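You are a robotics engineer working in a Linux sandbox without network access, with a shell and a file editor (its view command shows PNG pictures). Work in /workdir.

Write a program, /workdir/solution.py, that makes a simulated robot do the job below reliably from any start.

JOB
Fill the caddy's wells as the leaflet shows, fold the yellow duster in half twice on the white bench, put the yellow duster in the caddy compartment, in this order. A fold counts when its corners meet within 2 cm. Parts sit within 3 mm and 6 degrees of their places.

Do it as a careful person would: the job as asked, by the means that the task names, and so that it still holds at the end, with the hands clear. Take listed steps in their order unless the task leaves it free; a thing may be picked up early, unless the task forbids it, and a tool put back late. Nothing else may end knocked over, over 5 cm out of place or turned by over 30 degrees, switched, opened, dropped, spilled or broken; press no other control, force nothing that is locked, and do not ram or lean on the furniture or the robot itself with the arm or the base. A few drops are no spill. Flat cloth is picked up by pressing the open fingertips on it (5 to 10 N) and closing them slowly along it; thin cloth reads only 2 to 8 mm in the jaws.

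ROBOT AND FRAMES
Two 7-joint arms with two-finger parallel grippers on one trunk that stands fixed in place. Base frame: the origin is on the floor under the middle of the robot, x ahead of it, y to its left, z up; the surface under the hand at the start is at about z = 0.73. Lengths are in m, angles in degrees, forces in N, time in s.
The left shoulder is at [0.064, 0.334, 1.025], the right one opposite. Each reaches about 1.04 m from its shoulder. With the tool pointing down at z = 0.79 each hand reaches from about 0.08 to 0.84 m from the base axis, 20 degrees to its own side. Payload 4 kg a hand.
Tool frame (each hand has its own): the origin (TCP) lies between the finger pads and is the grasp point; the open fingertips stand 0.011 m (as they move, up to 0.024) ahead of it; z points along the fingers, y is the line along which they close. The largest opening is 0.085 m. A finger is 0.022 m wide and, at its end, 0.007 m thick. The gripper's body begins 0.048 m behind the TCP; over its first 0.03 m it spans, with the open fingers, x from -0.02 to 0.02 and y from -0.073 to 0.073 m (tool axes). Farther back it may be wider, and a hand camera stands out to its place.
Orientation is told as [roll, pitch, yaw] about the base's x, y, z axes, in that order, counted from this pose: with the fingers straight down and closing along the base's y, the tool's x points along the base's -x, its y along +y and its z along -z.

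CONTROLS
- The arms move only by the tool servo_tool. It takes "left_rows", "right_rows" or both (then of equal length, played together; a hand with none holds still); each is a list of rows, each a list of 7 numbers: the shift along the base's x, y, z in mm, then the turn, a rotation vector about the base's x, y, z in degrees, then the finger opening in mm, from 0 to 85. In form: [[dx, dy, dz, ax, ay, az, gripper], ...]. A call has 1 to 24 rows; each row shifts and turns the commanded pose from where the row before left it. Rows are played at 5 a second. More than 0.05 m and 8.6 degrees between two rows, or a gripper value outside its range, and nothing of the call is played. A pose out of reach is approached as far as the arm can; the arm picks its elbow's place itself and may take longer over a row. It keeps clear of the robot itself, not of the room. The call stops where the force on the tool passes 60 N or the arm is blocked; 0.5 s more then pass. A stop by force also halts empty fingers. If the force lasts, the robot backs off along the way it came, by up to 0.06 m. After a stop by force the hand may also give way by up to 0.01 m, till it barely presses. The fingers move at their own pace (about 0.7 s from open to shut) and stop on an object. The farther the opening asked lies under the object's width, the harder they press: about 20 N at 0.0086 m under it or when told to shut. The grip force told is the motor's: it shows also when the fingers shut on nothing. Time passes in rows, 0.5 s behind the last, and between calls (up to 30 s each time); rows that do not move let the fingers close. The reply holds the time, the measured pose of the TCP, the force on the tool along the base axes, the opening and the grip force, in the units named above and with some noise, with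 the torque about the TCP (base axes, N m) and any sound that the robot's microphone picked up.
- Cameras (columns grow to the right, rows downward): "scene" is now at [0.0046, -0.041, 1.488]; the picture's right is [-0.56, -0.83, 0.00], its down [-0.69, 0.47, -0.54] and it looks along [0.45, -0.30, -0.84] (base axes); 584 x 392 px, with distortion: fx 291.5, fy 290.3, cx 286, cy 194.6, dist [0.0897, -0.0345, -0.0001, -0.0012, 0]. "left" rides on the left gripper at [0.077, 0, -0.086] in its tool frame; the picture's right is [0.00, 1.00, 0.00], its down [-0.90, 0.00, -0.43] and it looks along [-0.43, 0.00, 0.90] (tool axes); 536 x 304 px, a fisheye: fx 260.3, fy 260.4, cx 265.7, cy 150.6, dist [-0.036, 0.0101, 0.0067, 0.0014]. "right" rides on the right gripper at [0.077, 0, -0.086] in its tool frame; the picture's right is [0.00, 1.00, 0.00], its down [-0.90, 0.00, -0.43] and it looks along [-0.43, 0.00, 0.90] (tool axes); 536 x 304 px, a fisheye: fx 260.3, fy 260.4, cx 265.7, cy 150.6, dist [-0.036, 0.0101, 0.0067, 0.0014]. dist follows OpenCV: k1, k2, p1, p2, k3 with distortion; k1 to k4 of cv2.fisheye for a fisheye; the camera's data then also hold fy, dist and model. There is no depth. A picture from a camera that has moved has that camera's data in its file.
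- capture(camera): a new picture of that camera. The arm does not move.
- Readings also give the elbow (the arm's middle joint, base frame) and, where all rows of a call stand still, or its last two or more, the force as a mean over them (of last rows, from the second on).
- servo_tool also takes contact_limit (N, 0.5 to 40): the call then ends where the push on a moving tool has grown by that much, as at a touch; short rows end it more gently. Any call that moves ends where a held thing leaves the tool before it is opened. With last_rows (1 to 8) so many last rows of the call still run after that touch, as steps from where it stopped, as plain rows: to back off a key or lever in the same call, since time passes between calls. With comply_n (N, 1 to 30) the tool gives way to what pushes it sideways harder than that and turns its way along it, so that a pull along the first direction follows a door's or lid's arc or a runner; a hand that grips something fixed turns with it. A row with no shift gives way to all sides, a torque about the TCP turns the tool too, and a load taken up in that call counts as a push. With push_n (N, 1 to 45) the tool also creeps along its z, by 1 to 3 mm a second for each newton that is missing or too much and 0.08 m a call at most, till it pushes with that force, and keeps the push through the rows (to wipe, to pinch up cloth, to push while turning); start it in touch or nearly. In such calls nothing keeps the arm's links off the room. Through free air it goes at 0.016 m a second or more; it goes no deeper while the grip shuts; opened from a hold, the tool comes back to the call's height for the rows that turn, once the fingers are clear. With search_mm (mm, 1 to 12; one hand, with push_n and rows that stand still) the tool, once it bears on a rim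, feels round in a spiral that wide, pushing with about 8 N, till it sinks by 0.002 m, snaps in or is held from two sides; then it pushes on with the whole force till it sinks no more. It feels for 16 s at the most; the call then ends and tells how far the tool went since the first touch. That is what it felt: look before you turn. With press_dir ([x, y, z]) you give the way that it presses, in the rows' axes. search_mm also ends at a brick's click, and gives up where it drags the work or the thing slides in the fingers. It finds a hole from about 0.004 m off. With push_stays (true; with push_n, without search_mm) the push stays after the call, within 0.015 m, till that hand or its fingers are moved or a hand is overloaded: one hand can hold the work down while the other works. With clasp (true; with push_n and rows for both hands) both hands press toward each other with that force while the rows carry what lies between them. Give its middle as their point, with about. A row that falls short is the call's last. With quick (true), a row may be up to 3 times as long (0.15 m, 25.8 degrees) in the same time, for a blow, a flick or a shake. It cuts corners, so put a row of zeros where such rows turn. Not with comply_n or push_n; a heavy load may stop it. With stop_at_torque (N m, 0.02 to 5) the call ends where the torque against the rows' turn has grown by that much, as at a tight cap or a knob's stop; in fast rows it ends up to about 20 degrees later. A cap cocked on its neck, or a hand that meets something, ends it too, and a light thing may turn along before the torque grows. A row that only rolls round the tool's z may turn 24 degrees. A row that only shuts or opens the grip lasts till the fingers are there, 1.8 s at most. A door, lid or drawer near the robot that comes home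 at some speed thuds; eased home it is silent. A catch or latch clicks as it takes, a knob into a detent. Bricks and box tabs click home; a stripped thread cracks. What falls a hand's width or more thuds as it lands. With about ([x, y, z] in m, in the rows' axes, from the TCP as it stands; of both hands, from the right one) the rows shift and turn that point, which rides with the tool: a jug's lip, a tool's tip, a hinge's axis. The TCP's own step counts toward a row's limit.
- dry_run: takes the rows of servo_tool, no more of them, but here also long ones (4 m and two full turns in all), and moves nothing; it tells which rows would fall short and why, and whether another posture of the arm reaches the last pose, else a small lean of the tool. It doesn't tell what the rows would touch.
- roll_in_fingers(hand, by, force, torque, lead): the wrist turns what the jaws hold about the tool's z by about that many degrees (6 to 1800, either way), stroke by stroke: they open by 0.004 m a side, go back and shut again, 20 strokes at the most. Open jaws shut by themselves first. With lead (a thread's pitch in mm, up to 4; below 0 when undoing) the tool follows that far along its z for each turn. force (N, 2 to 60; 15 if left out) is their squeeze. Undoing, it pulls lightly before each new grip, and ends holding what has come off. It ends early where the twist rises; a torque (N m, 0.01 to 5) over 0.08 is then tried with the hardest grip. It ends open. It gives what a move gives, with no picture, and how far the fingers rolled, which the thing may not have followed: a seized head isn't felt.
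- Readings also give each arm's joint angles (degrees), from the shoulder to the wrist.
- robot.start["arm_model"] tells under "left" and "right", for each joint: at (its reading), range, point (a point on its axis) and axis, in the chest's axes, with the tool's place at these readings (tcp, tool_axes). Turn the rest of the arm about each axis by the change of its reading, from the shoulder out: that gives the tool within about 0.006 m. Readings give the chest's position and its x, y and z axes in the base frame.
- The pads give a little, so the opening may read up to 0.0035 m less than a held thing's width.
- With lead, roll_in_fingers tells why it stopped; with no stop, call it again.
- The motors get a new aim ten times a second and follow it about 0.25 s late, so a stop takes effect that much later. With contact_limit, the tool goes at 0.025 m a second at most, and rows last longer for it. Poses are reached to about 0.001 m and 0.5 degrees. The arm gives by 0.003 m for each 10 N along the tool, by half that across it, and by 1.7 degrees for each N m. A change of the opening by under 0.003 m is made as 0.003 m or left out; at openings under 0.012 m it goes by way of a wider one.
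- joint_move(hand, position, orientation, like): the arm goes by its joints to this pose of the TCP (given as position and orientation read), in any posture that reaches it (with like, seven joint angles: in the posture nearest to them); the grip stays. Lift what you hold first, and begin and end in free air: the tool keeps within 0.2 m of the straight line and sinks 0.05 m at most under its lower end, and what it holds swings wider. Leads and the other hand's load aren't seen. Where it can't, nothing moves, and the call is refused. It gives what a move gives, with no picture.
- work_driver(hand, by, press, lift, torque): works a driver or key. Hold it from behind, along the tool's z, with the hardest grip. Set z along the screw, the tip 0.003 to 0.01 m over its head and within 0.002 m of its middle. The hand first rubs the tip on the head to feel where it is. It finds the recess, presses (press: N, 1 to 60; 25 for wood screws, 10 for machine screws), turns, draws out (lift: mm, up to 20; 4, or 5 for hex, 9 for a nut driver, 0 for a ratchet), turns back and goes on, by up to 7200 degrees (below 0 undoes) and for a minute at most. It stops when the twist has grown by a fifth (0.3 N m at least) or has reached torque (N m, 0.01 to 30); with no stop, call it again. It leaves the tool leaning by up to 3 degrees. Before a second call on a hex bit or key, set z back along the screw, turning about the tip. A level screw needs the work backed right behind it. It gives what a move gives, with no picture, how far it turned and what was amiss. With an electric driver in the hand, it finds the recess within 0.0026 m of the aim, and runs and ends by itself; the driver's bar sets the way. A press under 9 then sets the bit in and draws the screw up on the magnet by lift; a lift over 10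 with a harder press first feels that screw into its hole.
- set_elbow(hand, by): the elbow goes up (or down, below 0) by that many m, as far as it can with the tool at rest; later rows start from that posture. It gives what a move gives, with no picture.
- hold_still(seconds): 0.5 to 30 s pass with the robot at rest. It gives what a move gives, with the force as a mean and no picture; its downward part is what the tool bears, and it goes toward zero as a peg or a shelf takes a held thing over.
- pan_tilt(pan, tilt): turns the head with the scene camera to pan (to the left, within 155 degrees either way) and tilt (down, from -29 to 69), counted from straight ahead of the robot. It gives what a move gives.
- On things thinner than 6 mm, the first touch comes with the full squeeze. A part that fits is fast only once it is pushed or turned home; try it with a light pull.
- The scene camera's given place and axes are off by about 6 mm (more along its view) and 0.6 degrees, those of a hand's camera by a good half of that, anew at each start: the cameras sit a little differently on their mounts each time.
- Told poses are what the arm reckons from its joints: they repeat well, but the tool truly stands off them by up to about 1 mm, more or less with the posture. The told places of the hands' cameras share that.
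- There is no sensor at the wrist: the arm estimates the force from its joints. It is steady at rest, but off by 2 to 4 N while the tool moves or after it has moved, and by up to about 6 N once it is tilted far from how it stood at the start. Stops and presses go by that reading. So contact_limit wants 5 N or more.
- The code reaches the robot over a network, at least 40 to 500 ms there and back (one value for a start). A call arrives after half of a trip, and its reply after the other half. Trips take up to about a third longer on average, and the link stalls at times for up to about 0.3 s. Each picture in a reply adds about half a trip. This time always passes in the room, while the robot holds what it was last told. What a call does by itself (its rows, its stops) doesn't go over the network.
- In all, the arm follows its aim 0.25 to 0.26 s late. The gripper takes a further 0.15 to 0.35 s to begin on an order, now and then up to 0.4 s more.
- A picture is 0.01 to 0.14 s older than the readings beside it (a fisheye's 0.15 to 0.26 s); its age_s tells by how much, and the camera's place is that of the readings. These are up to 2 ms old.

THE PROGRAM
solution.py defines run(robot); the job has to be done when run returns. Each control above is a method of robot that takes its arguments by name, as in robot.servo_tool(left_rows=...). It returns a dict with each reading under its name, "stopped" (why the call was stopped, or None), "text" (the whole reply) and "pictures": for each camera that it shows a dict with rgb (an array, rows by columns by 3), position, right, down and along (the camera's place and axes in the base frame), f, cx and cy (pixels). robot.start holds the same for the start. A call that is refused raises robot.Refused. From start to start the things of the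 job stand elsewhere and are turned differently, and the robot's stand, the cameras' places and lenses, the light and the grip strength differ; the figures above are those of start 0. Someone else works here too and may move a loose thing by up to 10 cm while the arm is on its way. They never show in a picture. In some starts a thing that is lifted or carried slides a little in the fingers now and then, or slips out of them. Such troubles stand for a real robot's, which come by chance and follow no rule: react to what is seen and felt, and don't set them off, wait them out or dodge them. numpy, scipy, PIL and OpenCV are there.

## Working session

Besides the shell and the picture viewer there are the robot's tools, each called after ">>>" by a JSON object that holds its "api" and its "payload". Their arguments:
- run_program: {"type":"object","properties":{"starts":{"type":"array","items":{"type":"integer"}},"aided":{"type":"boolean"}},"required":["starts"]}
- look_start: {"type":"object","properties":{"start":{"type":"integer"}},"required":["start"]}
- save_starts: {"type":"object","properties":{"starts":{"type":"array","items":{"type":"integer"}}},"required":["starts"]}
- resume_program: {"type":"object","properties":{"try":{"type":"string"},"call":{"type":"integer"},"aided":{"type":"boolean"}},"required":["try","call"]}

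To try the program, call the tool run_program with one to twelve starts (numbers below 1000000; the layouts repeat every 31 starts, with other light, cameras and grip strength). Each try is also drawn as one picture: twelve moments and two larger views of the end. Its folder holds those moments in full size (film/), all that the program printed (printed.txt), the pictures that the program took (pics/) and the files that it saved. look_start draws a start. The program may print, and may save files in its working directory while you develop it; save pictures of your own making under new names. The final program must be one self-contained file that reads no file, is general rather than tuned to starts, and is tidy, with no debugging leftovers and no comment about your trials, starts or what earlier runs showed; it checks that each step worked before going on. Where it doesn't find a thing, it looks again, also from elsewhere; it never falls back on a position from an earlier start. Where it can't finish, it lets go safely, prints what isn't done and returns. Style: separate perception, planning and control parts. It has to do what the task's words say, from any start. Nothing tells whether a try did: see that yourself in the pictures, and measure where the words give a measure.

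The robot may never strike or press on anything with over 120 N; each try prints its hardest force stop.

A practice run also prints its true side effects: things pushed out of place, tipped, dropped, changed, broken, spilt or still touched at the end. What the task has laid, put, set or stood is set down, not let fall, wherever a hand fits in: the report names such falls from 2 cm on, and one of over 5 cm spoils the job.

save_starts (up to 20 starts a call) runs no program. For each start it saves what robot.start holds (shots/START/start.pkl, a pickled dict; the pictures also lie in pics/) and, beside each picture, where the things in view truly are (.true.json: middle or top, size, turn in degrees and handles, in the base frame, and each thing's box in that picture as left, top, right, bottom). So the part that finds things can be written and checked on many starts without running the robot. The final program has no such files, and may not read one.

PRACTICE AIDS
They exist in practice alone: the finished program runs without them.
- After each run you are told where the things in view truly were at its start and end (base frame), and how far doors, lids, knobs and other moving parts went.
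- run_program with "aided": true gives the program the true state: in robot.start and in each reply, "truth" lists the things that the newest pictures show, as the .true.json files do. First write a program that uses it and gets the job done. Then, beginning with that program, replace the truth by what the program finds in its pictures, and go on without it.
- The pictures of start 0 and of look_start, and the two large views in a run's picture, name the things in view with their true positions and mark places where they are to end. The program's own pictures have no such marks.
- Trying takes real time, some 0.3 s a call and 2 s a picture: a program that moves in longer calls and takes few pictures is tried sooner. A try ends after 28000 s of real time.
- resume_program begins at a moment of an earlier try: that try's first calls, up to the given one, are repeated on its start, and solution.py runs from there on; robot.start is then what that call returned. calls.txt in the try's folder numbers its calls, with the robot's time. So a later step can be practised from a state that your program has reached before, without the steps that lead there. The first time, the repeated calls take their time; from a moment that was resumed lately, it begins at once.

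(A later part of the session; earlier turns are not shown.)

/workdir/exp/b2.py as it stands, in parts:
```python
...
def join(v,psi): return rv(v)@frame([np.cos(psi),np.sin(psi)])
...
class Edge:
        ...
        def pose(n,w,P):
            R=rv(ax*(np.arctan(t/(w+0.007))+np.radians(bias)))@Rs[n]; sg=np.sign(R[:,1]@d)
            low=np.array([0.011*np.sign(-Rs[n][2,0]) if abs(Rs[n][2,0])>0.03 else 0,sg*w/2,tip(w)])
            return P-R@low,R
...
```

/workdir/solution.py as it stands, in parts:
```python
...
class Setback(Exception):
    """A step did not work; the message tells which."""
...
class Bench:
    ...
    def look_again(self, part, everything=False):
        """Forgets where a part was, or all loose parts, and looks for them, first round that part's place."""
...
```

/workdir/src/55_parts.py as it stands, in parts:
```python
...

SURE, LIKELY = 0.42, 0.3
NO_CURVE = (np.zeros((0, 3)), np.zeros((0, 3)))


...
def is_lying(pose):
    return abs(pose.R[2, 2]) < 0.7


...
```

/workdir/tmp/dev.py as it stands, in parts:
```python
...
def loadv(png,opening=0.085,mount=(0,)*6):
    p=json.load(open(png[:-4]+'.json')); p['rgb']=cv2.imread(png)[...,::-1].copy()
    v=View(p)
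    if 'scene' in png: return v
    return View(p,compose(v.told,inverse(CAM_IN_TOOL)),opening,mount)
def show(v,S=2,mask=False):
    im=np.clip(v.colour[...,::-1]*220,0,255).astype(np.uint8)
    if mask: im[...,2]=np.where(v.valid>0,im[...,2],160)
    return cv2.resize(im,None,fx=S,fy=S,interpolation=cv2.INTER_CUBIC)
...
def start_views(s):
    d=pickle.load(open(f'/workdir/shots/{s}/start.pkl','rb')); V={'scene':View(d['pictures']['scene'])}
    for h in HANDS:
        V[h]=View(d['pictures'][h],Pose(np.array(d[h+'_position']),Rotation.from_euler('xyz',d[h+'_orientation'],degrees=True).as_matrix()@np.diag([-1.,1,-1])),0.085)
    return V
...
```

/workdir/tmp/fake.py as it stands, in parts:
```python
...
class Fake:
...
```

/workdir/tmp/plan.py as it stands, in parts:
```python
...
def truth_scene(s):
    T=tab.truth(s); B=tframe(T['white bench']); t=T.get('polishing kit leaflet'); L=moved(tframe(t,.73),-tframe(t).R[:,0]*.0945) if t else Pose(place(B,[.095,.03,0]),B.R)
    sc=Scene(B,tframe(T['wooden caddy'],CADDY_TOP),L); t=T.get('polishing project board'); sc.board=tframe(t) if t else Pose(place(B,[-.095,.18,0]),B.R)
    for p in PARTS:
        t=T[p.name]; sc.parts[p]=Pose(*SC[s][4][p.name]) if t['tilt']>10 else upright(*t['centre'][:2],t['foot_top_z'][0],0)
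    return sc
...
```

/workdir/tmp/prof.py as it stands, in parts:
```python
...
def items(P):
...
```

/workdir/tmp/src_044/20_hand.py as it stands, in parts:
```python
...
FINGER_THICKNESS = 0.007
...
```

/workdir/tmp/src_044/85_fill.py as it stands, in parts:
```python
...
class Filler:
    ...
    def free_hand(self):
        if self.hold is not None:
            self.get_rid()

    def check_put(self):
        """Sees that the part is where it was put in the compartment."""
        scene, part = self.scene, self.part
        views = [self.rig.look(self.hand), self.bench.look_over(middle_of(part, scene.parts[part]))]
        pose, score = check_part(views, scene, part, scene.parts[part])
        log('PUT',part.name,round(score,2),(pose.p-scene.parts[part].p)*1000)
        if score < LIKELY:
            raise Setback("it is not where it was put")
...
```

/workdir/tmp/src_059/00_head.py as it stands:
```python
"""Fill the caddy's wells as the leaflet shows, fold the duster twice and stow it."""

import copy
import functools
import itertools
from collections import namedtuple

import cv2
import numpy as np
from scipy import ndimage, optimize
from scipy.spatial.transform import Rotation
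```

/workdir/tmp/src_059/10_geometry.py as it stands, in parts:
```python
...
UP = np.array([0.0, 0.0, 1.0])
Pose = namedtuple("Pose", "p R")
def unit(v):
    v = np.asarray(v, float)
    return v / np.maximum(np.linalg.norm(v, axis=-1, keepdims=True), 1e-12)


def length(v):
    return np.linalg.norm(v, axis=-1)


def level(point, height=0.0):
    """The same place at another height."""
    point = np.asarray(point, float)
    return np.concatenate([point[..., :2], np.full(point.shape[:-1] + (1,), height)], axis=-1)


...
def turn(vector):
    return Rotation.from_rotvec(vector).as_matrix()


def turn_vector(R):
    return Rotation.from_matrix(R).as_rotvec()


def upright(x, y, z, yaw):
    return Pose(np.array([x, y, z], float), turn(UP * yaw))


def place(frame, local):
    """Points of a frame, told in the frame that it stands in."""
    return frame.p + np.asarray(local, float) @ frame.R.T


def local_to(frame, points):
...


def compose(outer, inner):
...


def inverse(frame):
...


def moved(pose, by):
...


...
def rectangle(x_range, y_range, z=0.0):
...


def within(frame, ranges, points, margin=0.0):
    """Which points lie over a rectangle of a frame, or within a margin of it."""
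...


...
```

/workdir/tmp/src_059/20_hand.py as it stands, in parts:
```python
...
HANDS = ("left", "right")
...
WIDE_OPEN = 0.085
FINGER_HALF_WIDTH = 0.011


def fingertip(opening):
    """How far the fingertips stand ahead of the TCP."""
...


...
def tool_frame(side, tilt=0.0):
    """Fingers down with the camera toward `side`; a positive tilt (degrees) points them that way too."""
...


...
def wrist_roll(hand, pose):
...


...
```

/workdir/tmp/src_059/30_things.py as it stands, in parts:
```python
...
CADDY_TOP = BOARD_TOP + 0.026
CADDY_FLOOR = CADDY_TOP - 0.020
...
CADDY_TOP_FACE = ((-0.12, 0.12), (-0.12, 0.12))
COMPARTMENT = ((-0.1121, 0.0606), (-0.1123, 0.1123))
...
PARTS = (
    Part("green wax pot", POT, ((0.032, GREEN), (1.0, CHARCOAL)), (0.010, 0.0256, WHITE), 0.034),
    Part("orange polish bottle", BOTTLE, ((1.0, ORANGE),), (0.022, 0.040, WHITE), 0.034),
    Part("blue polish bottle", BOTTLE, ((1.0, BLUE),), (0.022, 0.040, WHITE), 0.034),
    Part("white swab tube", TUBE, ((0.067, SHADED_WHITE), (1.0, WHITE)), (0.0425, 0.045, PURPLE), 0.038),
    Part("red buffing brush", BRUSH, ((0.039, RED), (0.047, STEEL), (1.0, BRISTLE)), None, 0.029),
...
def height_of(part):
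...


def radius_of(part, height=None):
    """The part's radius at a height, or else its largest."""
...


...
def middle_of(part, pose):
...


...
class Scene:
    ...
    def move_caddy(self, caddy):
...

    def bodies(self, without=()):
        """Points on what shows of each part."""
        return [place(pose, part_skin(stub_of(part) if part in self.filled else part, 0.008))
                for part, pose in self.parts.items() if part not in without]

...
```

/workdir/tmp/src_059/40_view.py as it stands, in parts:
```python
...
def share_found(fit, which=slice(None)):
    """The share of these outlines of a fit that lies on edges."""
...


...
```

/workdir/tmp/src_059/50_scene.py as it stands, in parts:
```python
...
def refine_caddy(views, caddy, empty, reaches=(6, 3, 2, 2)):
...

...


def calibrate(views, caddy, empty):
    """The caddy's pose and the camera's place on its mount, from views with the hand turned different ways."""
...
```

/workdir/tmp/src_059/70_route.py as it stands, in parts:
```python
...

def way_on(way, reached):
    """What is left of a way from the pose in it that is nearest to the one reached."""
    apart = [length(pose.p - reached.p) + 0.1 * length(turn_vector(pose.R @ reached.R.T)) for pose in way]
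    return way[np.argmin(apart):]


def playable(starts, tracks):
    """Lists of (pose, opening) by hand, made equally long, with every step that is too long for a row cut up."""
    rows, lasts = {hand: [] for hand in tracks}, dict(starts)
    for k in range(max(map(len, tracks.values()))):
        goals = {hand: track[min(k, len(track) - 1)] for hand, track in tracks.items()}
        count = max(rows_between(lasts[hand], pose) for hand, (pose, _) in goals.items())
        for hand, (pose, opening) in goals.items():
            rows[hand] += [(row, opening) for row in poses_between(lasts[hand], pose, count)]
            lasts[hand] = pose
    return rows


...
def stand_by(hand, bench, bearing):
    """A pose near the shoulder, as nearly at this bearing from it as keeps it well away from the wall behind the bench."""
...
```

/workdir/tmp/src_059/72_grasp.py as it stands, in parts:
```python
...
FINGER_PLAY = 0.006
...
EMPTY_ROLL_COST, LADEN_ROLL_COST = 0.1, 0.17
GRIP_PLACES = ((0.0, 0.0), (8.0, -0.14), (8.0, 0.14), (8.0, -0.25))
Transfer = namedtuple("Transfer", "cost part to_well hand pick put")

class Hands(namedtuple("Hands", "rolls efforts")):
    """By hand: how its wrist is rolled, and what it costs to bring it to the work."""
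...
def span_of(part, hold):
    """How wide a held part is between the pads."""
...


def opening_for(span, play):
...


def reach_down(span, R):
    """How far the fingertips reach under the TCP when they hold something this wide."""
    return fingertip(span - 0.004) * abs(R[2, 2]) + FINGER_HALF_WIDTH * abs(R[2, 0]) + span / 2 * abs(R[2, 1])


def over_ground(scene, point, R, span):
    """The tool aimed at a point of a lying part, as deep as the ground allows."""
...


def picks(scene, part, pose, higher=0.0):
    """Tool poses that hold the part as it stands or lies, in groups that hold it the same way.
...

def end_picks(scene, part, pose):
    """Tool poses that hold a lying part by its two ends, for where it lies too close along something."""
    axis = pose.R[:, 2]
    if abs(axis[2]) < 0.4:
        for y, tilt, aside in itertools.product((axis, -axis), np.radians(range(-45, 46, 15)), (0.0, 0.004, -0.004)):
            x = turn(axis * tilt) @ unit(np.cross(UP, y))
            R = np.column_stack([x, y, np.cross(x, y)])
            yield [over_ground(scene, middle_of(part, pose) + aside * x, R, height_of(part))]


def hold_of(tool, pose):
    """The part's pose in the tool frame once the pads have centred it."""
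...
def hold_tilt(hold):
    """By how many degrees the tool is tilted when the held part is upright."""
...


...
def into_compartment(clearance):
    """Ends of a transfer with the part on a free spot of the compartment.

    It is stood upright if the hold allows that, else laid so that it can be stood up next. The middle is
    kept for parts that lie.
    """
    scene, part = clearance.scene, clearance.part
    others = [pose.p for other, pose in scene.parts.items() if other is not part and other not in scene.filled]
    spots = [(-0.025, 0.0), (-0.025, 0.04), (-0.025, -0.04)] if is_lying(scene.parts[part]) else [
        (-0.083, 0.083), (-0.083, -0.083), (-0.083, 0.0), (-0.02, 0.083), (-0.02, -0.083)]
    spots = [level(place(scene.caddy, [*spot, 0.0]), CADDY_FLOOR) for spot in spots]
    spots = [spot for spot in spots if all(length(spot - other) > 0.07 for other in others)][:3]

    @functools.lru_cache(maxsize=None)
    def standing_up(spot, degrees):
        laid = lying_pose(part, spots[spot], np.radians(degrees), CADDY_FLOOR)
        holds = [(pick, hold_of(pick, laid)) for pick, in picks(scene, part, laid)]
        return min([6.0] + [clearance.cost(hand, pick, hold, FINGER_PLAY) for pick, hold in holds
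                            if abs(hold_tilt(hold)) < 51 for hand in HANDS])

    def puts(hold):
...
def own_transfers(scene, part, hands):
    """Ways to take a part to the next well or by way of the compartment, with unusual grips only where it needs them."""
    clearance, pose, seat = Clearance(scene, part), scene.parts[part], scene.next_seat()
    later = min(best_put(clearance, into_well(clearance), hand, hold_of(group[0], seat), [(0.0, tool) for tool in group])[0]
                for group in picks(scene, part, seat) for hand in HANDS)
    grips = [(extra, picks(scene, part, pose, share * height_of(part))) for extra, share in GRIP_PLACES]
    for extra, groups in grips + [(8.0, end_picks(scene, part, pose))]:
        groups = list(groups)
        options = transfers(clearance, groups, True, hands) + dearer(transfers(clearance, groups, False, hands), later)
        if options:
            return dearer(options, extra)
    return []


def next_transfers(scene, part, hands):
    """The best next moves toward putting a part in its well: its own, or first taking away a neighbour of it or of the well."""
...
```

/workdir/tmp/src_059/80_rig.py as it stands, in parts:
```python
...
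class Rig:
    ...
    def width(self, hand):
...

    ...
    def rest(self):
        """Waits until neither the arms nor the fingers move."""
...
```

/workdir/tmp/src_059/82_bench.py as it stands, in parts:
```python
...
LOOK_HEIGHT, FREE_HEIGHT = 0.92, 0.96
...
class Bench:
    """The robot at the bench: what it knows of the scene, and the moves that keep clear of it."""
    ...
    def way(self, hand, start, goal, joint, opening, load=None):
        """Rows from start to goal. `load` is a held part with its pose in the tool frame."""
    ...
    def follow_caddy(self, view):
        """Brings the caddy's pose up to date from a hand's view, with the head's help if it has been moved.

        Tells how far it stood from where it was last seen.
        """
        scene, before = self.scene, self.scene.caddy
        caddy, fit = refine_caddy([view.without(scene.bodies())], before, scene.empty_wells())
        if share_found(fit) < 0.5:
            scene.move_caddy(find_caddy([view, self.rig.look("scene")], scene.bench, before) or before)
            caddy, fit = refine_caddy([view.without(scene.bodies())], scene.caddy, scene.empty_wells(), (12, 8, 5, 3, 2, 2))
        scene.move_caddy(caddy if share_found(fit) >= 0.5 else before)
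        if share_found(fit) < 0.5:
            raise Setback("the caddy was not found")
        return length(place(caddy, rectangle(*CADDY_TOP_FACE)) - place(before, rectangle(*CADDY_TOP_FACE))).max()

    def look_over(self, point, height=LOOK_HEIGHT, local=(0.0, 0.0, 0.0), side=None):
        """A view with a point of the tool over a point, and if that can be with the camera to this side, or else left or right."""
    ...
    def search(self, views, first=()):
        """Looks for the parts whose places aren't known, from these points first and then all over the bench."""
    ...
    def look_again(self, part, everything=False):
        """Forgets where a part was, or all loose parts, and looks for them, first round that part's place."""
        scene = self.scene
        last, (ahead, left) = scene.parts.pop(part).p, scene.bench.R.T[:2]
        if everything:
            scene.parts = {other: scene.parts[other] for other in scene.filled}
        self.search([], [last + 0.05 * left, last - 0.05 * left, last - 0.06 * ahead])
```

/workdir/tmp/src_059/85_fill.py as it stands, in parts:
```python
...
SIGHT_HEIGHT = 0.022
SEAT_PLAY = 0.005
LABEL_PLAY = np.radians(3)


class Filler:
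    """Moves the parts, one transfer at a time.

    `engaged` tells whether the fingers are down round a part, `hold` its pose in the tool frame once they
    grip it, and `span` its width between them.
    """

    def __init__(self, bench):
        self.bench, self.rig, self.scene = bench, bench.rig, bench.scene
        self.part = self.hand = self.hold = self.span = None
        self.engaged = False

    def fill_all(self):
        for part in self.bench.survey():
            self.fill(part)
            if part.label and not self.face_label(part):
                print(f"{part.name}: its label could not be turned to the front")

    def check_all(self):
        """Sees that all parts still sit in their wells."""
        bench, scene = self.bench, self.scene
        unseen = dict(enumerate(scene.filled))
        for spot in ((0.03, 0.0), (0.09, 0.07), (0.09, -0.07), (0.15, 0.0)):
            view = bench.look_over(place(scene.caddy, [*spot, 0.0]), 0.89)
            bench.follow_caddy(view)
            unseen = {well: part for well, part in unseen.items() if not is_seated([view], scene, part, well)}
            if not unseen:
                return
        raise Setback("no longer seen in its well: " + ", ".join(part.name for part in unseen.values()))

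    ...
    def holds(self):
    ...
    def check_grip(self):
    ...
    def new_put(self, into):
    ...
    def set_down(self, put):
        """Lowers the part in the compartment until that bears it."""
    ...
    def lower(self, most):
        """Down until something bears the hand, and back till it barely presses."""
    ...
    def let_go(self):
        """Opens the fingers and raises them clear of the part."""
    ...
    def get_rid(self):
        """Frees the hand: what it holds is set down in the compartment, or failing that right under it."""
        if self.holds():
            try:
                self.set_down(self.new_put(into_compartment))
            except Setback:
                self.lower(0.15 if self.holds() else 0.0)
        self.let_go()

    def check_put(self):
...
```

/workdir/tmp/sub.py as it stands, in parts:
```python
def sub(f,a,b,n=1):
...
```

```bash
cd /workdir && cat > tmp/q6.py <<'EOF'
from dev import *
import dev
dev.log=lambda *a:None
P='runs/059_start801/pics/'
old=upright(0.499,0.079,CADDY_TOP,np.radians(45)); new=upright(0.525,0.110,CADDY_TOP,np.radians(42))
V=[loadv(P+'%03d_left.png'%k) for k in (16,20,24,27)]
c,fit=calibrate(V,old,range(5)); m=fit.values[4:]
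for k in (277,289,294,307,311,324,331,345,348,351,355,359,362,368,378):
    v=loadv(P+'%03d_left.png'%k,0.085,m)
    print(k,[(round(share_found(f),2),c2.p[:2].round(3)) for g in (old,new) for c2,f in [refine_caddy([v],g,range(2,5))]],local_to(old,v.tool.p).round(3))
EOF
PYTHONPATH=tmp:$PYTHONPATH python3 tmp/q6.py; awk '$1>=270 && $1<=325 {printf "%s:%s:%s ", $1,$2,substr($4,1,3)} END{print ""}' runs/059_start801/calls.txt; grep -n "def refine_caddy" -A22 src/50_scene.py; grep -n "def share_found" -A5 src/*.py;  grep -n "def fit_outlines" -A42 src/40_view.py; grep -n "def find_caddy" -A30 src/50_scene.py
```

```text
277 [(np.float64(0.89), array([0.501, 0.08 ])), (np.float64(0.17), array([0.527, 0.11 ]))] [0.093 0.039 0.091]
289 [(np.float64(0.88), array([0.501, 0.08 ])), (np.float64(0.07), array([0.524, 0.111]))] [ 0.078 -0.014  0.072]
294 [(np.float64(0.92), array([0.501, 0.08 ])), (np.float64(0.09), array([0.526, 0.109]))] [0.095 0.038 0.092]
307 [(np.float64(0.89), array([0.501, 0.08 ])), (np.float64(0.07), array([0.525, 0.11 ]))] [ 0.08  -0.015  0.072]
311 [(np.float64(0.88), array([0.501, 0.08 ])), (np.float64(0.12), array([0.524, 0.108]))] [0.094 0.039 0.091]
324 [(np.float64(0.89), array([0.501, 0.08 ])), (np.float64(0.08), array([0.525, 0.109]))] [ 0.08  -0.015  0.072]
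331 [(np.float64(0.82), array([0.501, 0.08 ])), (np.float64(0.19), array([0.527, 0.112]))] [-0.023  0.159  0.075]
345 [(np.float64(0.21), array([0.499, 0.079])), (np.float64(0.91), array([0.526, 0.111]))] [-0.02   0.209  0.153]
348 [(np.float64(0.17), array([0.501, 0.08 ])), (np.float64(0.85), array([0.527, 0.111]))] [-0.02   0.109  0.153]
351 [(np.float64(0.21), array([0.5 , 0.08])), (np.float64(0.83), array([0.526, 0.111]))] [-0.079  0.159  0.154]
355 [(np.float64(0.27), array([0.495, 0.082])), (np.float64(0.99), array([0.526, 0.111]))] [ 0.167 -0.159  0.154]
359 [(np.float64(0.16), array([0.497, 0.08 ])), (np.float64(0.93), array([0.527, 0.111]))] [ 0.166 -0.009  0.153]
362 [(np.float64(0.2), array([0.499, 0.08 ])), (np.float64(0.6), array([0.527, 0.112]))] [0.266 0.131 0.154]
368 [(np.float64(0.09), array([0.498, 0.078])), (np.float64(0.71), array([0.526, 0.112]))] [-0.051 -0.033  0.046]
378 [(np.float64(0.14), array([0.497, 0.078])), (np.float64(0.9), array([0.527, 0.111]))] [-0.056  0.059  0.155]
270:404.8:hol 271:404.9:cap 272:406.0:ser 273:408.7:ser 274:410.7:ser 275:411.8:hol 276:412.8:ser 277:414.0:ser 278:415.2:hol 279:417.0:ser 280:418.6:ser 281:419.9:ser 282:421.0:hol 283:421.1:cap 284:422.6:dry 285:422.7:dry 286:424.3:ser 287:426.8:ser 288:427.9:hol 289:429.0:hol 290:429.2:cap 291:430.3:ser 292:433.5:ser 293:435.2:ser 294:436.4:hol 295:437.6:ser 296:442.2:ser 297:444.5:ser 298:445.6:hol 299:447.4:ser 300:449.3:ser 301:451.5:ser 302:452.7:hol 303:452.8:cap 304:454.4:ser 305:455.5:hol 306:455.6:cap 307:457.3:ser 308:458.4:hol 309:458.6:cap 310:462.1:ser 311:463.3:hol 312:464.4:hol 313:464.5:cap 314:466.6:ser 315:467.8:hol 316:467.9:cap 317:470.3:ser 318:471.4:hol 319:471.6:cap 320:474.5:dry 321:474.6:dry 322:476.2:ser 323:479.1:ser 324:480.2:hol 325:480.4:cap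 
36:def refine_caddy(views, caddy, empty, reaches=(6, 3, 2, 2)):
37-    def model(v):
38-        return [line for view in views for line in caddy_outlines(view, upright(v[0], v[1], CADDY_TOP, v[2]), empty)]
39-
40-    fit = fit_outlines(model, [*caddy.p[:2], heading(caddy.R[:, 0])], (0.005, 0.005, 0.03), reaches)
41-    return upright(*fit.values[:2], CADDY_TOP, fit.values[2]), fit
42-
43-
44-def calibrate(views, caddy, empty):
45-    """The caddy's pose and the camera's place on its mount, from views with the hand turned different ways."""
46-    def model(v):
47-        return [line for view in views for line in caddy_outlines(view.mounted(v[4:]), upright(*v[:4]), empty)]
48-
49-    fit = fit_outlines(model, [*caddy.p[:2], CADDY_TOP, heading(caddy.R[:, 0])] + [0.0] * 6,
50-                       [0.004, 0.004, 0.0004, 0.02] + [0.003] * 3 + [0.006] * 3, (24, 18, 13, 9, 6, 4, 3, 2, 2))
51-    return upright(*fit.values[:2], CADDY_TOP, fit.values[3]), fit
52-
53-
54-def find_caddy(views, bench, before=None):
55-    """The wooden square on the bench, turned so that its dark wells lie at its back, or much as it was before."""
56-    grid = Grid(bench, (-0.45, 0.35), (-0.5, 0.5), 0.004)
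57-    wood = grid.paint(views, [likeness(view.colour, WOOD) for view in views], CADDY_TOP)
58-    squares = [polygon(rectangle((-half, half), (-half, half)), 30)[0] for half in (0.03, 0.07, 0.113, 0.13, 0.15)]
src/40_view.py:157:def share_found(fit, which=slice(None)):
src/40_view.py-158-    """The share of these outlines of a fit that lies on edges."""
src/40_view.py-159-    return fit.hits[which].sum() / max(fit.shown[which].sum(), 12)
src/40_view.py-160-
src/40_view.py-161-
src/40_view.py-162-def tint(colour):
129:def fit_outlines(model, guess, spread, reaches=(6, 3, 2, 2)):
130-    """The values, about `spread` from the guess, for which the model's outlines lie on edges.
131-
132-    With them, for each outline, how many of its points found an edge and how many were in view.
133-    """
134-    guess, spread = np.array(guess, float), np.array(spread, float)
135-    values = guess.copy()
136-    for reach in reaches:
137-        outlines = model(values)
138-        edges, outward, clarity, shown = joined(find_edges(line, reach) for line in outlines if len(line.points))
139-
140-        def misses(trial):
141-            pixels = np.concatenate([line.view.project(line.points) for line in model(trial)])
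142-            return np.sum((pixels - edges) * outward, axis=1)
143-
144-        miss = misses(values)
145-        slopes = np.column_stack([(misses(values + step) - miss) * 100 for step in np.diag(spread / 100)])
146-        step = np.zeros(len(values))
147-        for _ in range(6):
148-            weighted = slopes.T * clarity / (1 + ((miss + slopes @ step) / (0.25 * reach)) ** 2) ** 2
149-            step = -np.linalg.solve(weighted @ slopes + np.eye(len(step)), weighted @ miss + (values - guess) / spread)
150-        values += step * spread
151-        miss += slopes @ step
152-    owner = np.repeat(np.arange(len(outlines)), [len(line.points) for line in outlines])
153-    hits = (abs(miss) < 0.8) & (clarity > 0.1)
154-    return Fit(values, np.bincount(owner, hits, len(outlines)), np.bincount(owner, shown, len(outlines)))
155-
156-
157-def share_found(fit, which=slice(None)):
158-    """The share of these outlines of a fit that lies on edges."""
159-    return fit.hits[which].sum() / max(fit.shown[which].sum(), 12)
160-
161-
162-def tint(colour):
163-    """Brightness and two axes of hue, on a scale of ratios."""
164-    return np.log(np.asarray(colour, np.float32) + 0.06) @ np.float32(
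165-        [[1 / 3, 0.707, 0.408], [1 / 3, -0.707, 0.408], [1 / 3, 0.0, -0.816]])
166-
167-
168-def likeness(colours, reference, shade=0.35):
169-    """From 0 to 1: how well colours match a reference, allowing for shading and for the camera."""
170-    wanted = tint(reference)
171-    strength, hue = length(wanted[1:]), unit(wanted[1:] + 1e-6)
54:def find_caddy(views, bench, before=None):
55-    """The wooden square on the bench, turned so that its dark wells lie at its back, or much as it was before."""
56-    grid = Grid(bench, (-0.45, 0.35), (-0.5, 0.5), 0.004)
57-    wood = grid.paint(views, [likeness(view.colour, WOOD) for view in views], CADDY_TOP)
58-    squares = [polygon(rectangle((-half, half), (-half, half)), 30)[0] for half in (0.03, 0.07, 0.113, 0.13, 0.15)]
59-    weights = np.repeat([0.25, 0.25, 0.5, -0.5, -0.25], 120) / 120
60-    score, middle, yaw = grid.best({yaw: grid.match(wood, np.concatenate(squares), weights, yaw)
61-                                    for yaw in np.radians(np.arange(0, 90, 3))})
62-    if score < 0.25:
63-        return None
64-    yaws = yaw + np.arange(4) * np.pi / 2
65-    if before is not None:
66-        return upright(*middle[:2], CADDY_TOP, max(yaws, key=lambda yaw: along(yaw) @ before.R[:, 0]))
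67-    grid = Grid(upright(*middle, yaw), (-0.14, 0.14), (-0.14, 0.14), 0.002)
68-    darkness = -grid.paint(views, [np.clip(view.colour[..., 0], 0.45, 0.85) for view in views], CADDY_TOP, 0.7)
69-    marks = contrast_marks(joined(circle(well.centre, well.radius - 0.002, 24) for well in WELLS), 0.006)
70-    near = length(grid.local) < 0.015
71-    _, middle, yaw = grid.best({yaw: grid.match(darkness, *marks, yaw) * near for yaw in yaws})
72-    return upright(*middle[:2], CADDY_TOP, yaw)
73-
74-
75-def caddy_box(caddy):
76-    return place(caddy, joined(polygon(rectangle(*CADDY_TOP_FACE, z), 8) for z in (0.0, BOARD_TOP - CADDY_TOP))[0])
77-
78-
79-def find_board(views, bench, caddy):
80-    """The bluish board that the caddy stands on."""
81-    grid = Grid(Pose(caddy.p, bench.R), (-0.36, 0.36), (-0.33, 0.33), 0.004)
82-    blueness = [np.clip((view.colour[..., 2] / (view.colour[..., 0] + 0.02) - 1.07) / 0.05, -1, 1) for view in views]
83-    layer = grid.paint(views, blueness, BOARD_TOP)
84-    marks = lattice(*(np.arange(low + 0.002, high, 0.004) for low, high in BOARD), 0.0).reshape(-1, 3)
```

```bash
cd /workdir && cp tmp/src_057/70_route.py src/70_route.py && cp tmp/src_057/82_bench.py src/82_bench.py && cat > tmp/e.py <<'EOF'
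from sub import *
sub('src/55_parts.py', '''SURE, LIKELY = 0.42, 0.3
''', '''SURE, LIKELY = 0.42, 0.3
LABEL_SHARE, STRIPE_SHARE = 0.4, 0.22
''')
sub('src/70_route.py', '''def playable(starts, tracks):
''', '''def way_on(way, reached):
    """What is left of a way from the pose in it that is nearest to the one reached."""
    apart = [length(pose.p - reached.p) + 0.1 * length(turn_vector(pose.R @ reached.R.T)) for pose in way]
    return way[np.argmin(apart):]


def playable(starts, tracks):
''')
# the caddy is looked at again, and what stands in it goes with it
sub('src/30_things.py', '''    def bodies(self, without=()):
''', '''    def take_along(self, before):
        """Moves the parts in the compartment as the caddy has moved from this pose."""
        self.parts.update({part: compose(self.caddy, compose(inverse(before), pose)) for part, pose in self.parts.items()
                           if part not in self.filled and within(before, COMPARTMENT, middle_of(part, pose))})

    def bodies(self, without=()):
''')
sub('src/82_bench.py', '''        return length(place(caddy, rectangle(*CADDY_TOP_FACE)) - place(before, rectangle(*CADDY_TOP_FACE))).max()
''', '''        astray = length(place(caddy, rectangle(*CADDY_TOP_FACE)) - place(before, rectangle(*CADDY_TOP_FACE))).max()
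        if astray > 0.008:
            scene.take_along(before)
        return astray

    def check_caddy(self):
        """Looks from above where the caddy stands, and from farther off if it doesn't show."""
        for height in (LOOK_HEIGHT, FREE_HEIGHT):
            with contextlib.suppress(Setback):
                self.follow_caddy(self.look_over(self.scene.caddy.p, height))
                return
''')
sub('src/82_bench.py', '''        """Forgets where a part was, or all loose parts, and looks for them, first round that part's place."""
''', '''        """Forgets where a part was, or all loose parts, and looks for the caddy and them, first round that part's place."""
''')
sub('src/82_bench.py', '''        self.search([], [last + 0.05 * left''', '''        self.check_caddy()
        self.search([], [last + 0.05 * left''')
sub('src/00_head.py', 'import copy\n', 'import contextlib\nimport copy\n')
# leaning grips for lying parts
sub('src/72_grasp.py', '''    """How far the fingertips reach under the TCP when they hold something this wide."""
    return fingertip(span - 0.004) * abs(R[2, 2]) + FINGER_HALF_WIDTH * abs(R[2, 0]) + span / 2 * abs(R[2, 1])
''', '''    """How far the fingertips reach under the TCP when they take something this wide."""
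    return np.dot([FINGER_HALF_WIDTH, span / 2 + FINGER_PLAY + FINGER_THICKNESS, fingertip(span - 0.004)], abs(R[2]))
''')
sub('src/20_hand.py', 'FINGER_HALF_WIDTH = 0.011\n', 'FINGER_HALF_WIDTH, FINGER_THICKNESS = 0.011, 0.007\n')
sub('src/72_grasp.py', '''def end_picks(scene, part, pose):
''', '''def leaning_picks(scene, part, pose):
    """Tool poses that hold a lying part with the hand leaned to a side, for where something tall stands beside it."""
    if is_lying(pose):
        axis, waist = unit(level(pose.R[:, 2])), place(pose, UP * part.waist)
        for sign, tilt, lean in itertools.product((1, -1), range(-45, 46, 15), np.radians([-15, -8, 8, 15])):
            yield [over_ground(scene, waist, turn(axis * lean) @ tool_frame(sign * axis, tilt), 2 * radius_of(part))]


def end_picks(scene, part, pose):
''')
sub('src/72_grasp.py', '''    grips = [(extra, picks(scene, part, pose, share * height_of(part))) for extra, share in GRIP_PLACES]
    for extra, groups in grips + [(8.0, end_picks(scene, part, pose))]:
''', '''    unusual = [leaning_picks(scene, part, pose), *(picks(scene, part, pose, share * height_of(part)) for share in OTHER_GRIPS),
               end_picks(scene, part, pose)]
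    for extra, groups in [(0.0, picks(scene, part, pose))] + [(8.0, groups) for groups in unusual]:
''')
sub('src/72_grasp.py', 'GRIP_PLACES = ((0.0, 0.0), (8.0, -0.14), (8.0, 0.14), (8.0, -0.25))\n', 'OTHER_GRIPS = (-0.14, 0.14, -0.25)\n')
# what still hangs in the fingers is lowered before they open
sub('src/85_fill.py', '''        if self.holds():
            try:
                self.set_down(self.new_put(into_compartment))
            except Setback:
                self.lower(0.15 if self.holds() else 0.0)
        self.let_go()
''', '''        if self.hold is not None:
            try:
                self.check_grip()
                self.set_down(self.new_put(into_compartment))
            except Setback:
                self.rig.rest()
                if self.rig.width(self.hand) > SHUT:
                    self.lower(0.15)
        self.let_go()
''')
sub('src/85_fill.py', 'SEAT_PLAY = 0.005\n', 'SEAT_PLAY = 0.005\nSHUT = 0.008\n')
EOF
PYTHONPATH=tmp python3 tmp/e.py; grep -n "def within" -A8 src/10_geometry.py; grep -n "SHUT\|reach_down\|LADEN_SHIFT" src/*.py; cat > tmp/q7.py <<'EOF'
from plan import *
import dev
sc=truth_scene(6); sc.filled=[PARTS[0]]; sc.move_caddy(sc.caddy); part=PARTS[1]
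sc.parts[PARTS[2]]=upright(*place(sc.caddy,[-.083,0,0])[:2],CADDY_FLOOR,0); base=sc.parts[part]
b=Bench.__new__(Bench); b.scene=sc
for d in (0,.003,.008,.015,.025,.035):
    sc.parts[part]=moved(base,sc.bench.R[:,0]*d); t0=time.time()
    R=next_transfers(sc,part,Hands({h:0 for h in HANDS},{'left':0,'right':1.5})); print(d,len(R),round(time.time()-t0,1))
    for t in R[:2]:
        hold=hold_of(t.pick,sc.parts[t.part]); op=opening_for(span_of(t.part,hold),FINGER_PLAY); st=stand_by(t.hand,sc.bench,0.0)
        a=b.way(t.hand,st,t.pick,wrist_roll(t.hand,st),op); c=b.way(t.hand,t.pick,t.put,wrist_roll(t.hand,t.pick),op,(t.part,hold))
        mid=middle_of(part,hold)
        print('  ',round(t.cost,1),t.part.name,t.to_well,t.hand,'roll',round(np.degrees(np.arcsin(t.pick.R[2,1]))),'tilt',round(hold_tilt(hold)),'past',round((fingertip(.03)-place(hold,UP*part.waist)[2])*1000,1),a and len(a),c and len(c),c and round(max(r.p[2] for r in c),3))
before=sc.caddy; sc.move_caddy(Pose(before.p+[.03,.02,0],turn(UP*.1)@before.R)); sc.take_along(before); print(local_to(sc.caddy,sc.parts[PARTS[2]].p), sc.parts[part].p-base.p)
EOF
PYTHONPATH=tmp:$PYTHONPATH python3 tmp/q7.py
```

```text
95:def within(frame, ranges, points, margin=0.0):
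96-    """Which points lie over a rectangle of a frame, or within a margin of it."""
97-    local, (lows, highs) = local_to(frame, points)[..., :2], np.transpose(ranges)
98-    return np.all((local > lows - margin) & (local < highs + margin), axis=-1)
99-
100-
101-def joined(curves):
102-    return tuple(np.concatenate(column) for column in zip(*curves))
src/72_grasp.py:36:def reach_down(span, R):
src/72_grasp.py:43:    height = max(scene.ground(point) + 0.0025, point[2] - 0.02) + reach_down(span, R)
src/72_grasp.py:60:        middle = UP * (BARE_FOOT + higher + reach_down(span, tool_frame(along(0.0), tilt)))
src/85_fill.py:8:SHUT = 0.008
src/85_fill.py:224:                if self.rig.width(self.hand) > SHUT:
0 9 0.5
   11.1 orange polish bottle False left roll 0 tilt 91 past 11.3 14 14 0.82
   11.3 orange polish bottle False left roll 0 tilt -91 past 11.3 29 14 0.82
0.003 9 0.5
   11.1 orange polish bottle False left roll 0 tilt 91 past 11.3 14 14 0.82
   11.3 orange polish bottle False left roll 0 tilt -91 past 11.3 29 14 0.82
0.008 9 0.4
   11.1 orange polish bottle False left roll 0 tilt 91 past 11.3 14 14 0.82
   11.3 orange polish bottle False left roll 0 tilt -91 past 11.3 29 14 0.82
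0.015 8 0.4
   11.7 orange polish bottle False left roll 0 tilt 91 past 11.3 14 14 0.82
   11.9 orange polish bottle False left roll 0 tilt -91 past 11.3 29 14 0.82
0.025 21 0.6
   22.1 orange polish bottle False right roll -15 tilt 76 past 1.4 19 14 0.829
   22.2 orange polish bottle False right roll 15 tilt -76 past 1.4 17 14 0.829
0.035 6 0.5
   21.6 orange polish bottle False left roll -1 tilt 90 past 15.9 18 14 0.816
   22.9 orange polish bottle False left roll -1 tilt 90 past 16.0 18 13 0.816
[-0.083 -0.    -0.02 ] [0.0247 0.0247 0.    ]
```

```bash
cd /workdir && cp tmp/src_059/72_grasp.py src/72_grasp.py && cp tmp/src_059/20_hand.py src/20_hand.py && cat > tmp/q7.py <<'EOF'
from plan import *
import dev
sc=truth_scene(6); sc.filled=[PARTS[0]]; sc.move_caddy(sc.caddy); part=PARTS[1]
for dx,dy in ((0,0),(.001,0),(.003,0),(.006,0),(.003,.003),(.012,0)):
    sc.parts[PARTS[2]]=upright(*place(sc.caddy,[-.083+dx,dy,0])[:2],CADDY_FLOOR,0)
    R=next_transfers(sc,part,Hands({h:0 for h in HANDS},{'left':0,'right':1.5})); print(dx,dy,len(R),[(round(t.cost,1),t.part.name[:4],local_to(sc.caddy,t.put.p).round(3)) for t in R[:1]])
EOF
PYTHONPATH=tmp:$PYTHONPATH python3 tmp/q7.py; cat > tmp/e.py <<'EOF'
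from sub import *
sub('src/72_grasp.py', '''    spots = [(-0.025, 0.0), (-0.025, 0.04), (-0.025, -0.04)] if is_lying(scene.parts[part]) else [
        (-0.083, 0.083), (-0.083, -0.083), (-0.083, 0.0), (-0.02, 0.083), (-0.02, -0.083)]
    spots = [level(place(scene.caddy, [*spot, 0.0]), CADDY_FLOOR) for spot in spots]
    spots = [spot for spot in spots if all(length(spot - other) > 0.07 for other in others)][:3]
''', '''    spots = [level(place(scene.caddy, [*spot, 0.0]), CADDY_FLOOR) for spot in (MIDDLE_SPOTS if is_lying(scene.parts[part]) else RIM_SPOTS)]
    spots = [spot for spot in spots if all(length(spot - other) > SPOT_ROOM for other in others)][:3]
''')
sub('src/72_grasp.py', '''Transfer = namedtuple(''', '''MIDDLE_SPOTS = ((-0.025, 0.0), (-0.025, 0.04), (-0.025, -0.04), (0.0, 0.0), (0.0, -0.055), (0.0, 0.055))
RIM_SPOTS = ((-0.083, 0.083), (-0.083, -0.083), (-0.083, 0.0), (-0.02, 0.083), (-0.02, -0.083))
SPOT_ROOM = 0.066
Transfer = namedtuple(''')
EOF
PYTHONPATH=tmp python3 tmp/e.py; echo after;  PYTHONPATH=tmp:$PYTHONPATH python3 tmp/q7.py; (PYTHONPATH=tmp:$PYTHONPATH timeout 200 python3 tmp/plan.py 6 16 20 26 27 5 24 28)
```

```text
0 0 9 [(np.float64(11.1), 'oran', array([-0.029,  0.041,  0.007]))]
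0.001 0 0 []
0.003 0 0 []
0.006 0 0 []
0.003 0.003 0 []
0.012 0 0 []
after
0 0 9 [(np.float64(11.1), 'oran', array([-0.029,  0.041,  0.007]))]
0.001 0 9 [(np.float64(11.1), 'oran', array([-0.029,  0.041,  0.007]))]
0.003 0 9 [(np.float64(11.1), 'oran', array([-0.029,  0.041,  0.007]))]
0.006 0 9 [(np.float64(11.1), 'oran', array([-0.003, -0.053,  0.007]))]
0.003 0.003 9 [(np.float64(11.1), 'oran', array([-0.029,  0.041,  0.007]))]
0.012 0 9 [(np.float64(11.1), 'oran', array([-0.003, -0.053,  0.007]))]
6 gWl 0.0 t0/0 | bCl 15.1 t0/0 | oCl 11.0 t0/91 | oCl 8.4 t-30/60 | oWl 0.0 t0/0 | bWl 0.0 t0/0 | wWl 0.0 t0/0 | rWl 1.5 t-12/-12 6.9
16 gWl 0.0 t0/0 | oWl 0.6 t-6/-6 | bWl 0.0 t0/0 | wCl 12.4 t-30/-118 | wCl 7.9 t40/-50 | wWl 0.1 t0/0 | rWl 0.0 t0/0 6.3
20 gWl 0.1 t0/0 | oWl 0.1 t0/0 | wCr 18.3 t12/12 | bCr 11.5 t-10/-101 | bCr 7.3 t60/-30 | bWr 0.3 t0/0 | wWr 0.0 t0/0 | rWr 0.0 t0/0 10.9
26 gWl 0.0 t0/0 | wCl 15.5 t0/0 | oCl 11.5 t10/101 | oCl 8.2 t-30/60 | oWl 0.0 t0/0 | bWl 0.0 t0/0 | wWl 0.0 t0/0 | rWl 0.4 t-6/-6 8.1
27 gWl 0.1 t-1/-12 | oWl 0.0 t0/0 | bWl 1.1 t-12/-12 | wWl 1.2 t12/12 | rWr 1.7 t0/0 3.5
5 gWl 0.0 t0/0 | oWl 0.2 t0/0 | bWl 0.0 t0/0 | wWl 0.1 t0/0 | rWl 0.1 t0/0 3.6
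24 gWl 0.7 t-12/-12 | oWl 0.3 t0/0 | bWl 0.0 t0/0 | wWl 0.2 t0/0 | rWl 0.0 t0/0 3.5
28 gWl 0.0 t0/0 | oWl 0.1 t0/0 | bWl 0.0 t0/0 | wWl 0.8 t0/0 | rWl 0.0 t0/0 3.3
```

```bash
cd /workdir && cat > tmp/e.py <<'EOF'
from sub import *
sub('src/85_fill.py', '''    grip it, and `span` its width between them.
''', '''    grip it, and `span` its width between them. `askew` names the seated parts whose labels aren't to the front.
''')
sub('src/85_fill.py', '''        self.engaged = False

    def fill_all''', '''        self.engaged, self.askew = False, []

    def fill_all''')
sub('src/85_fill.py', '''                print(f"{part.name}: its label could not be turned to the front")
''', '''                print(f"{part.name}: its label could not be turned to the front")
                self.askew.append(part.name)
''')
sub('src/85_fill.py', '''        """Sees that all parts still sit in their wells."""
        bench, scene = self.bench, self.scene
''', '''        """Sees that all parts still sit in their wells as they should."""
        bench, scene = self.bench, self.scene
        if self.askew:
            raise Setback("label not to the front: " + ", ".join(self.askew))
''')
EOF
PYTHONPATH=tmp python3 tmp/e.py; ./final.sh; diff tmp/final_056.py solution.py; cat > tmp/q8.py <<'EOF'
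from plan import *
import dev,fake
dev.log=lambda *a:None
B=Bench(fake.Fake(0)); B.scene=sc=truth_scene(0); B.hand='right'; B.calibrated=set(HANDS)
B.rig.look=lambda c:start_views(0)[c]; B.search=lambda *a:print('search'); before=sc.caddy
B.look_again(PARTS[1]); print(sc.caddy.p-before.p)
F=Filler(B); F.get_rid(); F.hand='right'; F.part=PARTS[0]; F.span=0.04; F.hold=Pose(np.zeros(3),np.eye(3)); F.engaged=True; F.get_rid(); print(F.hold,F.engaged)
EOF
PYTHONPATH=tmp:$PYTHONPATH python3 tmp/q8.py; cp solution.py tmp/final_060.py; rm -rf tmp/src_060; cp -r src tmp/src_060
```

```text
2836 lines; leftovers: ['log(']
unused top: []
unused methods: []
longest lines [150, 148, 145, 145, 145] 25
2a3
> import contextlib
334a336,340
>     def take_along(self, before):
>         """Moves the parts in the compartment as the caddy has moved from this pose."""
>         self.parts.update({part: compose(self.caddy, compose(inverse(before), pose)) for part, pose in self.parts.items()
>                            if part not in self.filled and within(before, COMPARTMENT, middle_of(part, pose))})
> 
717a724
> LABEL_SHARE, STRIPE_SHARE = 0.4, 0.22
799c806,809
<     """The turn about its axis that gives the part's pose its label, and from 0 to 1 how much of that shows."""
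---
>     """The turn about its axis that gives the part's pose its label, and from 0 to 1 how much of that shows.
> 
>     A thin stripe is blurred into its ground, so less of its colour will do.
>     """
800a811
>     enough = STRIPE_SHARE if high - low < 0.005 else LABEL_SHARE
812c823
<         votes += np.clip(np.max(shares * (facing > 0), axis=0) * 4 - 1.6, -1, 1) * facing.mean(axis=0)
---
>         votes += np.clip(1.6 * (np.max(shares * (facing > 0), axis=0) / enough - 1), -1, 1) * facing.mean(axis=0)
1224a1236,1241
> def way_on(way, reached):
>     """What is left of a way from the pose in it that is nearest to the one reached."""
>     apart = [length(pose.p - reached.p) + 0.1 * length(turn_vector(pose.R @ reached.R.T)) for pose in way]
>     return way[np.argmin(apart):]
> 
> 
1284a1302,1304
> MIDDLE_SPOTS = ((-0.025, 0.0), (-0.025, 0.04), (-0.025, -0.04), (0.0, 0.0), (0.0, -0.055), (0.0, 0.055))
> RIM_SPOTS = ((-0.083, 0.083), (-0.083, -0.083), (-0.083, 0.0), (-0.02, 0.083), (-0.02, -0.083))
> SPOT_ROOM = 0.066
1403,1406c1423,1424
<     spots = [(-0.025, 0.0), (-0.025, 0.04), (-0.025, -0.04)] if is_lying(scene.parts[part]) else [
<         (-0.083, 0.083), (-0.083, -0.083), (-0.083, 0.0), (-0.02, 0.083), (-0.02, -0.083)]
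<     spots = [level(place(scene.caddy, [*spot, 0.0]), CADDY_FLOOR) for spot in spots]
<     spots = [spot for spot in spots if all(length(spot - other) > 0.07 for other in others)][:3]
---
>     spots = [level(place(scene.caddy, [*spot, 0.0]), CADDY_FLOOR) for spot in (MIDDLE_SPOTS if is_lying(scene.parts[part]) else RIM_SPOTS)]
>     spots = [spot for spot in spots if all(length(spot - other) > SPOT_ROOM for other in others)][:3]
1523a1542
> INSIDE_CORNER = 0.002
1721c1740
<     return 2 * (far_end - grip.point) @ grip.forward - DUSTER_SIDE - 0.0055
---
>     return 2 * (far_end - grip.point) @ grip.forward - DUSTER_SIDE - 0.0065
1736a1756,1763
> def onto_corner(stations, grip, astray):
>     """The last stations of the way over, for a far corner that lies this far astray.
> 
>     They end a little inside that corner, since the strip's lower layer may end short of it.
>     """
>     return [moved(station, astray + INSIDE_CORNER * np.cross(UP, grip.forward)) for station in stations]
> 
> 
1808a1836
> LEFT_THE_FINGERS = "left the tool"
1904a1933,1941
>     def follow_open(self, hand, way):
>         """Plays poses with open fingers, and goes on after a stop that only tells that something has left them."""
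>         for _ in range(4):
>             stopped = self.follow({hand: way})
>             if not stopped or LEFT_THE_FINGERS not in stopped:
>                 break
>             way = way_on(way, self.pose[hand])
>         return stopped
> 
2079c2116,2126
<         return length(place(caddy, rectangle(*CADDY_TOP_FACE)) - place(before, rectangle(*CADDY_TOP_FACE))).max()
---
>         astray = length(place(caddy, rectangle(*CADDY_TOP_FACE)) - place(before, rectangle(*CADDY_TOP_FACE))).max()
>         if astray > 0.008:
>             scene.take_along(before)
>         return astray
> 
>     def check_caddy(self):
>         """Looks from above where the caddy stands, and from farther off if it doesn't show."""
>         for height in (LOOK_HEIGHT, FREE_HEIGHT):
>             with contextlib.suppress(Setback):
>                 self.follow_caddy(self.look_over(self.scene.caddy.p, height))
>                 return
2137c2184
<         """Forgets where a part was, or all loose parts, and looks for them, first round that part's place."""
---
>         """Forgets where a part was, or all loose parts, and looks for the caddy and them, first round that part's place."""
2141a2189
>         self.check_caddy()
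2151a2200
> SHUT = 0.008
2159c2208
<     grip it, and `span` its width between them.
---
>     grip it, and `span` its width between them. `askew` names the seated parts whose labels aren't to the front.
2165c2214
<         self.engaged = False
---
>         self.engaged, self.askew = False, []
2171a2221
>                 self.askew.append(part.name)
2174c2224
<         """Sees that all parts still sit in their wells."""
---
>         """Sees that all parts still sit in their wells as they should."""
2175a2226,2227
>         if self.askew:
>             raise Setback("label not to the front: " + ", ".join(self.askew))
2357c2409
<         if self.holds():
---
>         if self.hold is not None:
2358a2411
>                 self.check_grip()
2361c2414,2416
<                 self.lower(0.15 if self.holds() else 0.0)
---
>                 self.rig.rest()
>                 if self.rig.width(self.hand) > SHUT:
>                     self.lower(0.15)
2515,2516c2570,2571
<         rig.shift([hand], away, 0.008)
<         rig.move({hand: leaned_into_reach(hand, rig.aim[hand].p + UP * 0.06, rig.aim[hand].R)}, 0.02)
---
>         rig.follow_open(hand, in_rows([rig.aim[hand], moved(rig.aim[hand], away)], 0.008))
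>         rig.follow_open(hand, in_rows([rig.aim[hand], leaned_into_reach(hand, rig.aim[hand].p + UP * 0.06, rig.aim[hand].R)], 0.02))
2535,2536c2590,2591
<         stopped = rig.follow({hand: in_rows(sliding(rig.aim[hand], frames), 0.008)})
<         rig.shift([hand], UP * 0.03, 0.01)
---
>         stopped = rig.follow_open(hand, in_rows(sliding(rig.aim[hand], frames), 0.008))
>         rig.follow_open(hand, in_rows([rig.aim[hand], moved(rig.aim[hand], UP * 0.03)], 0.01))
2693c2748
<         way[4:] = [moved(station, corner - guess) for station in way[4:]]
---
>         way[4:] = onto_corner(way[4:], grip, corner - guess)
search
[ 0.0002 -0.0042  0.    ]
None False
```

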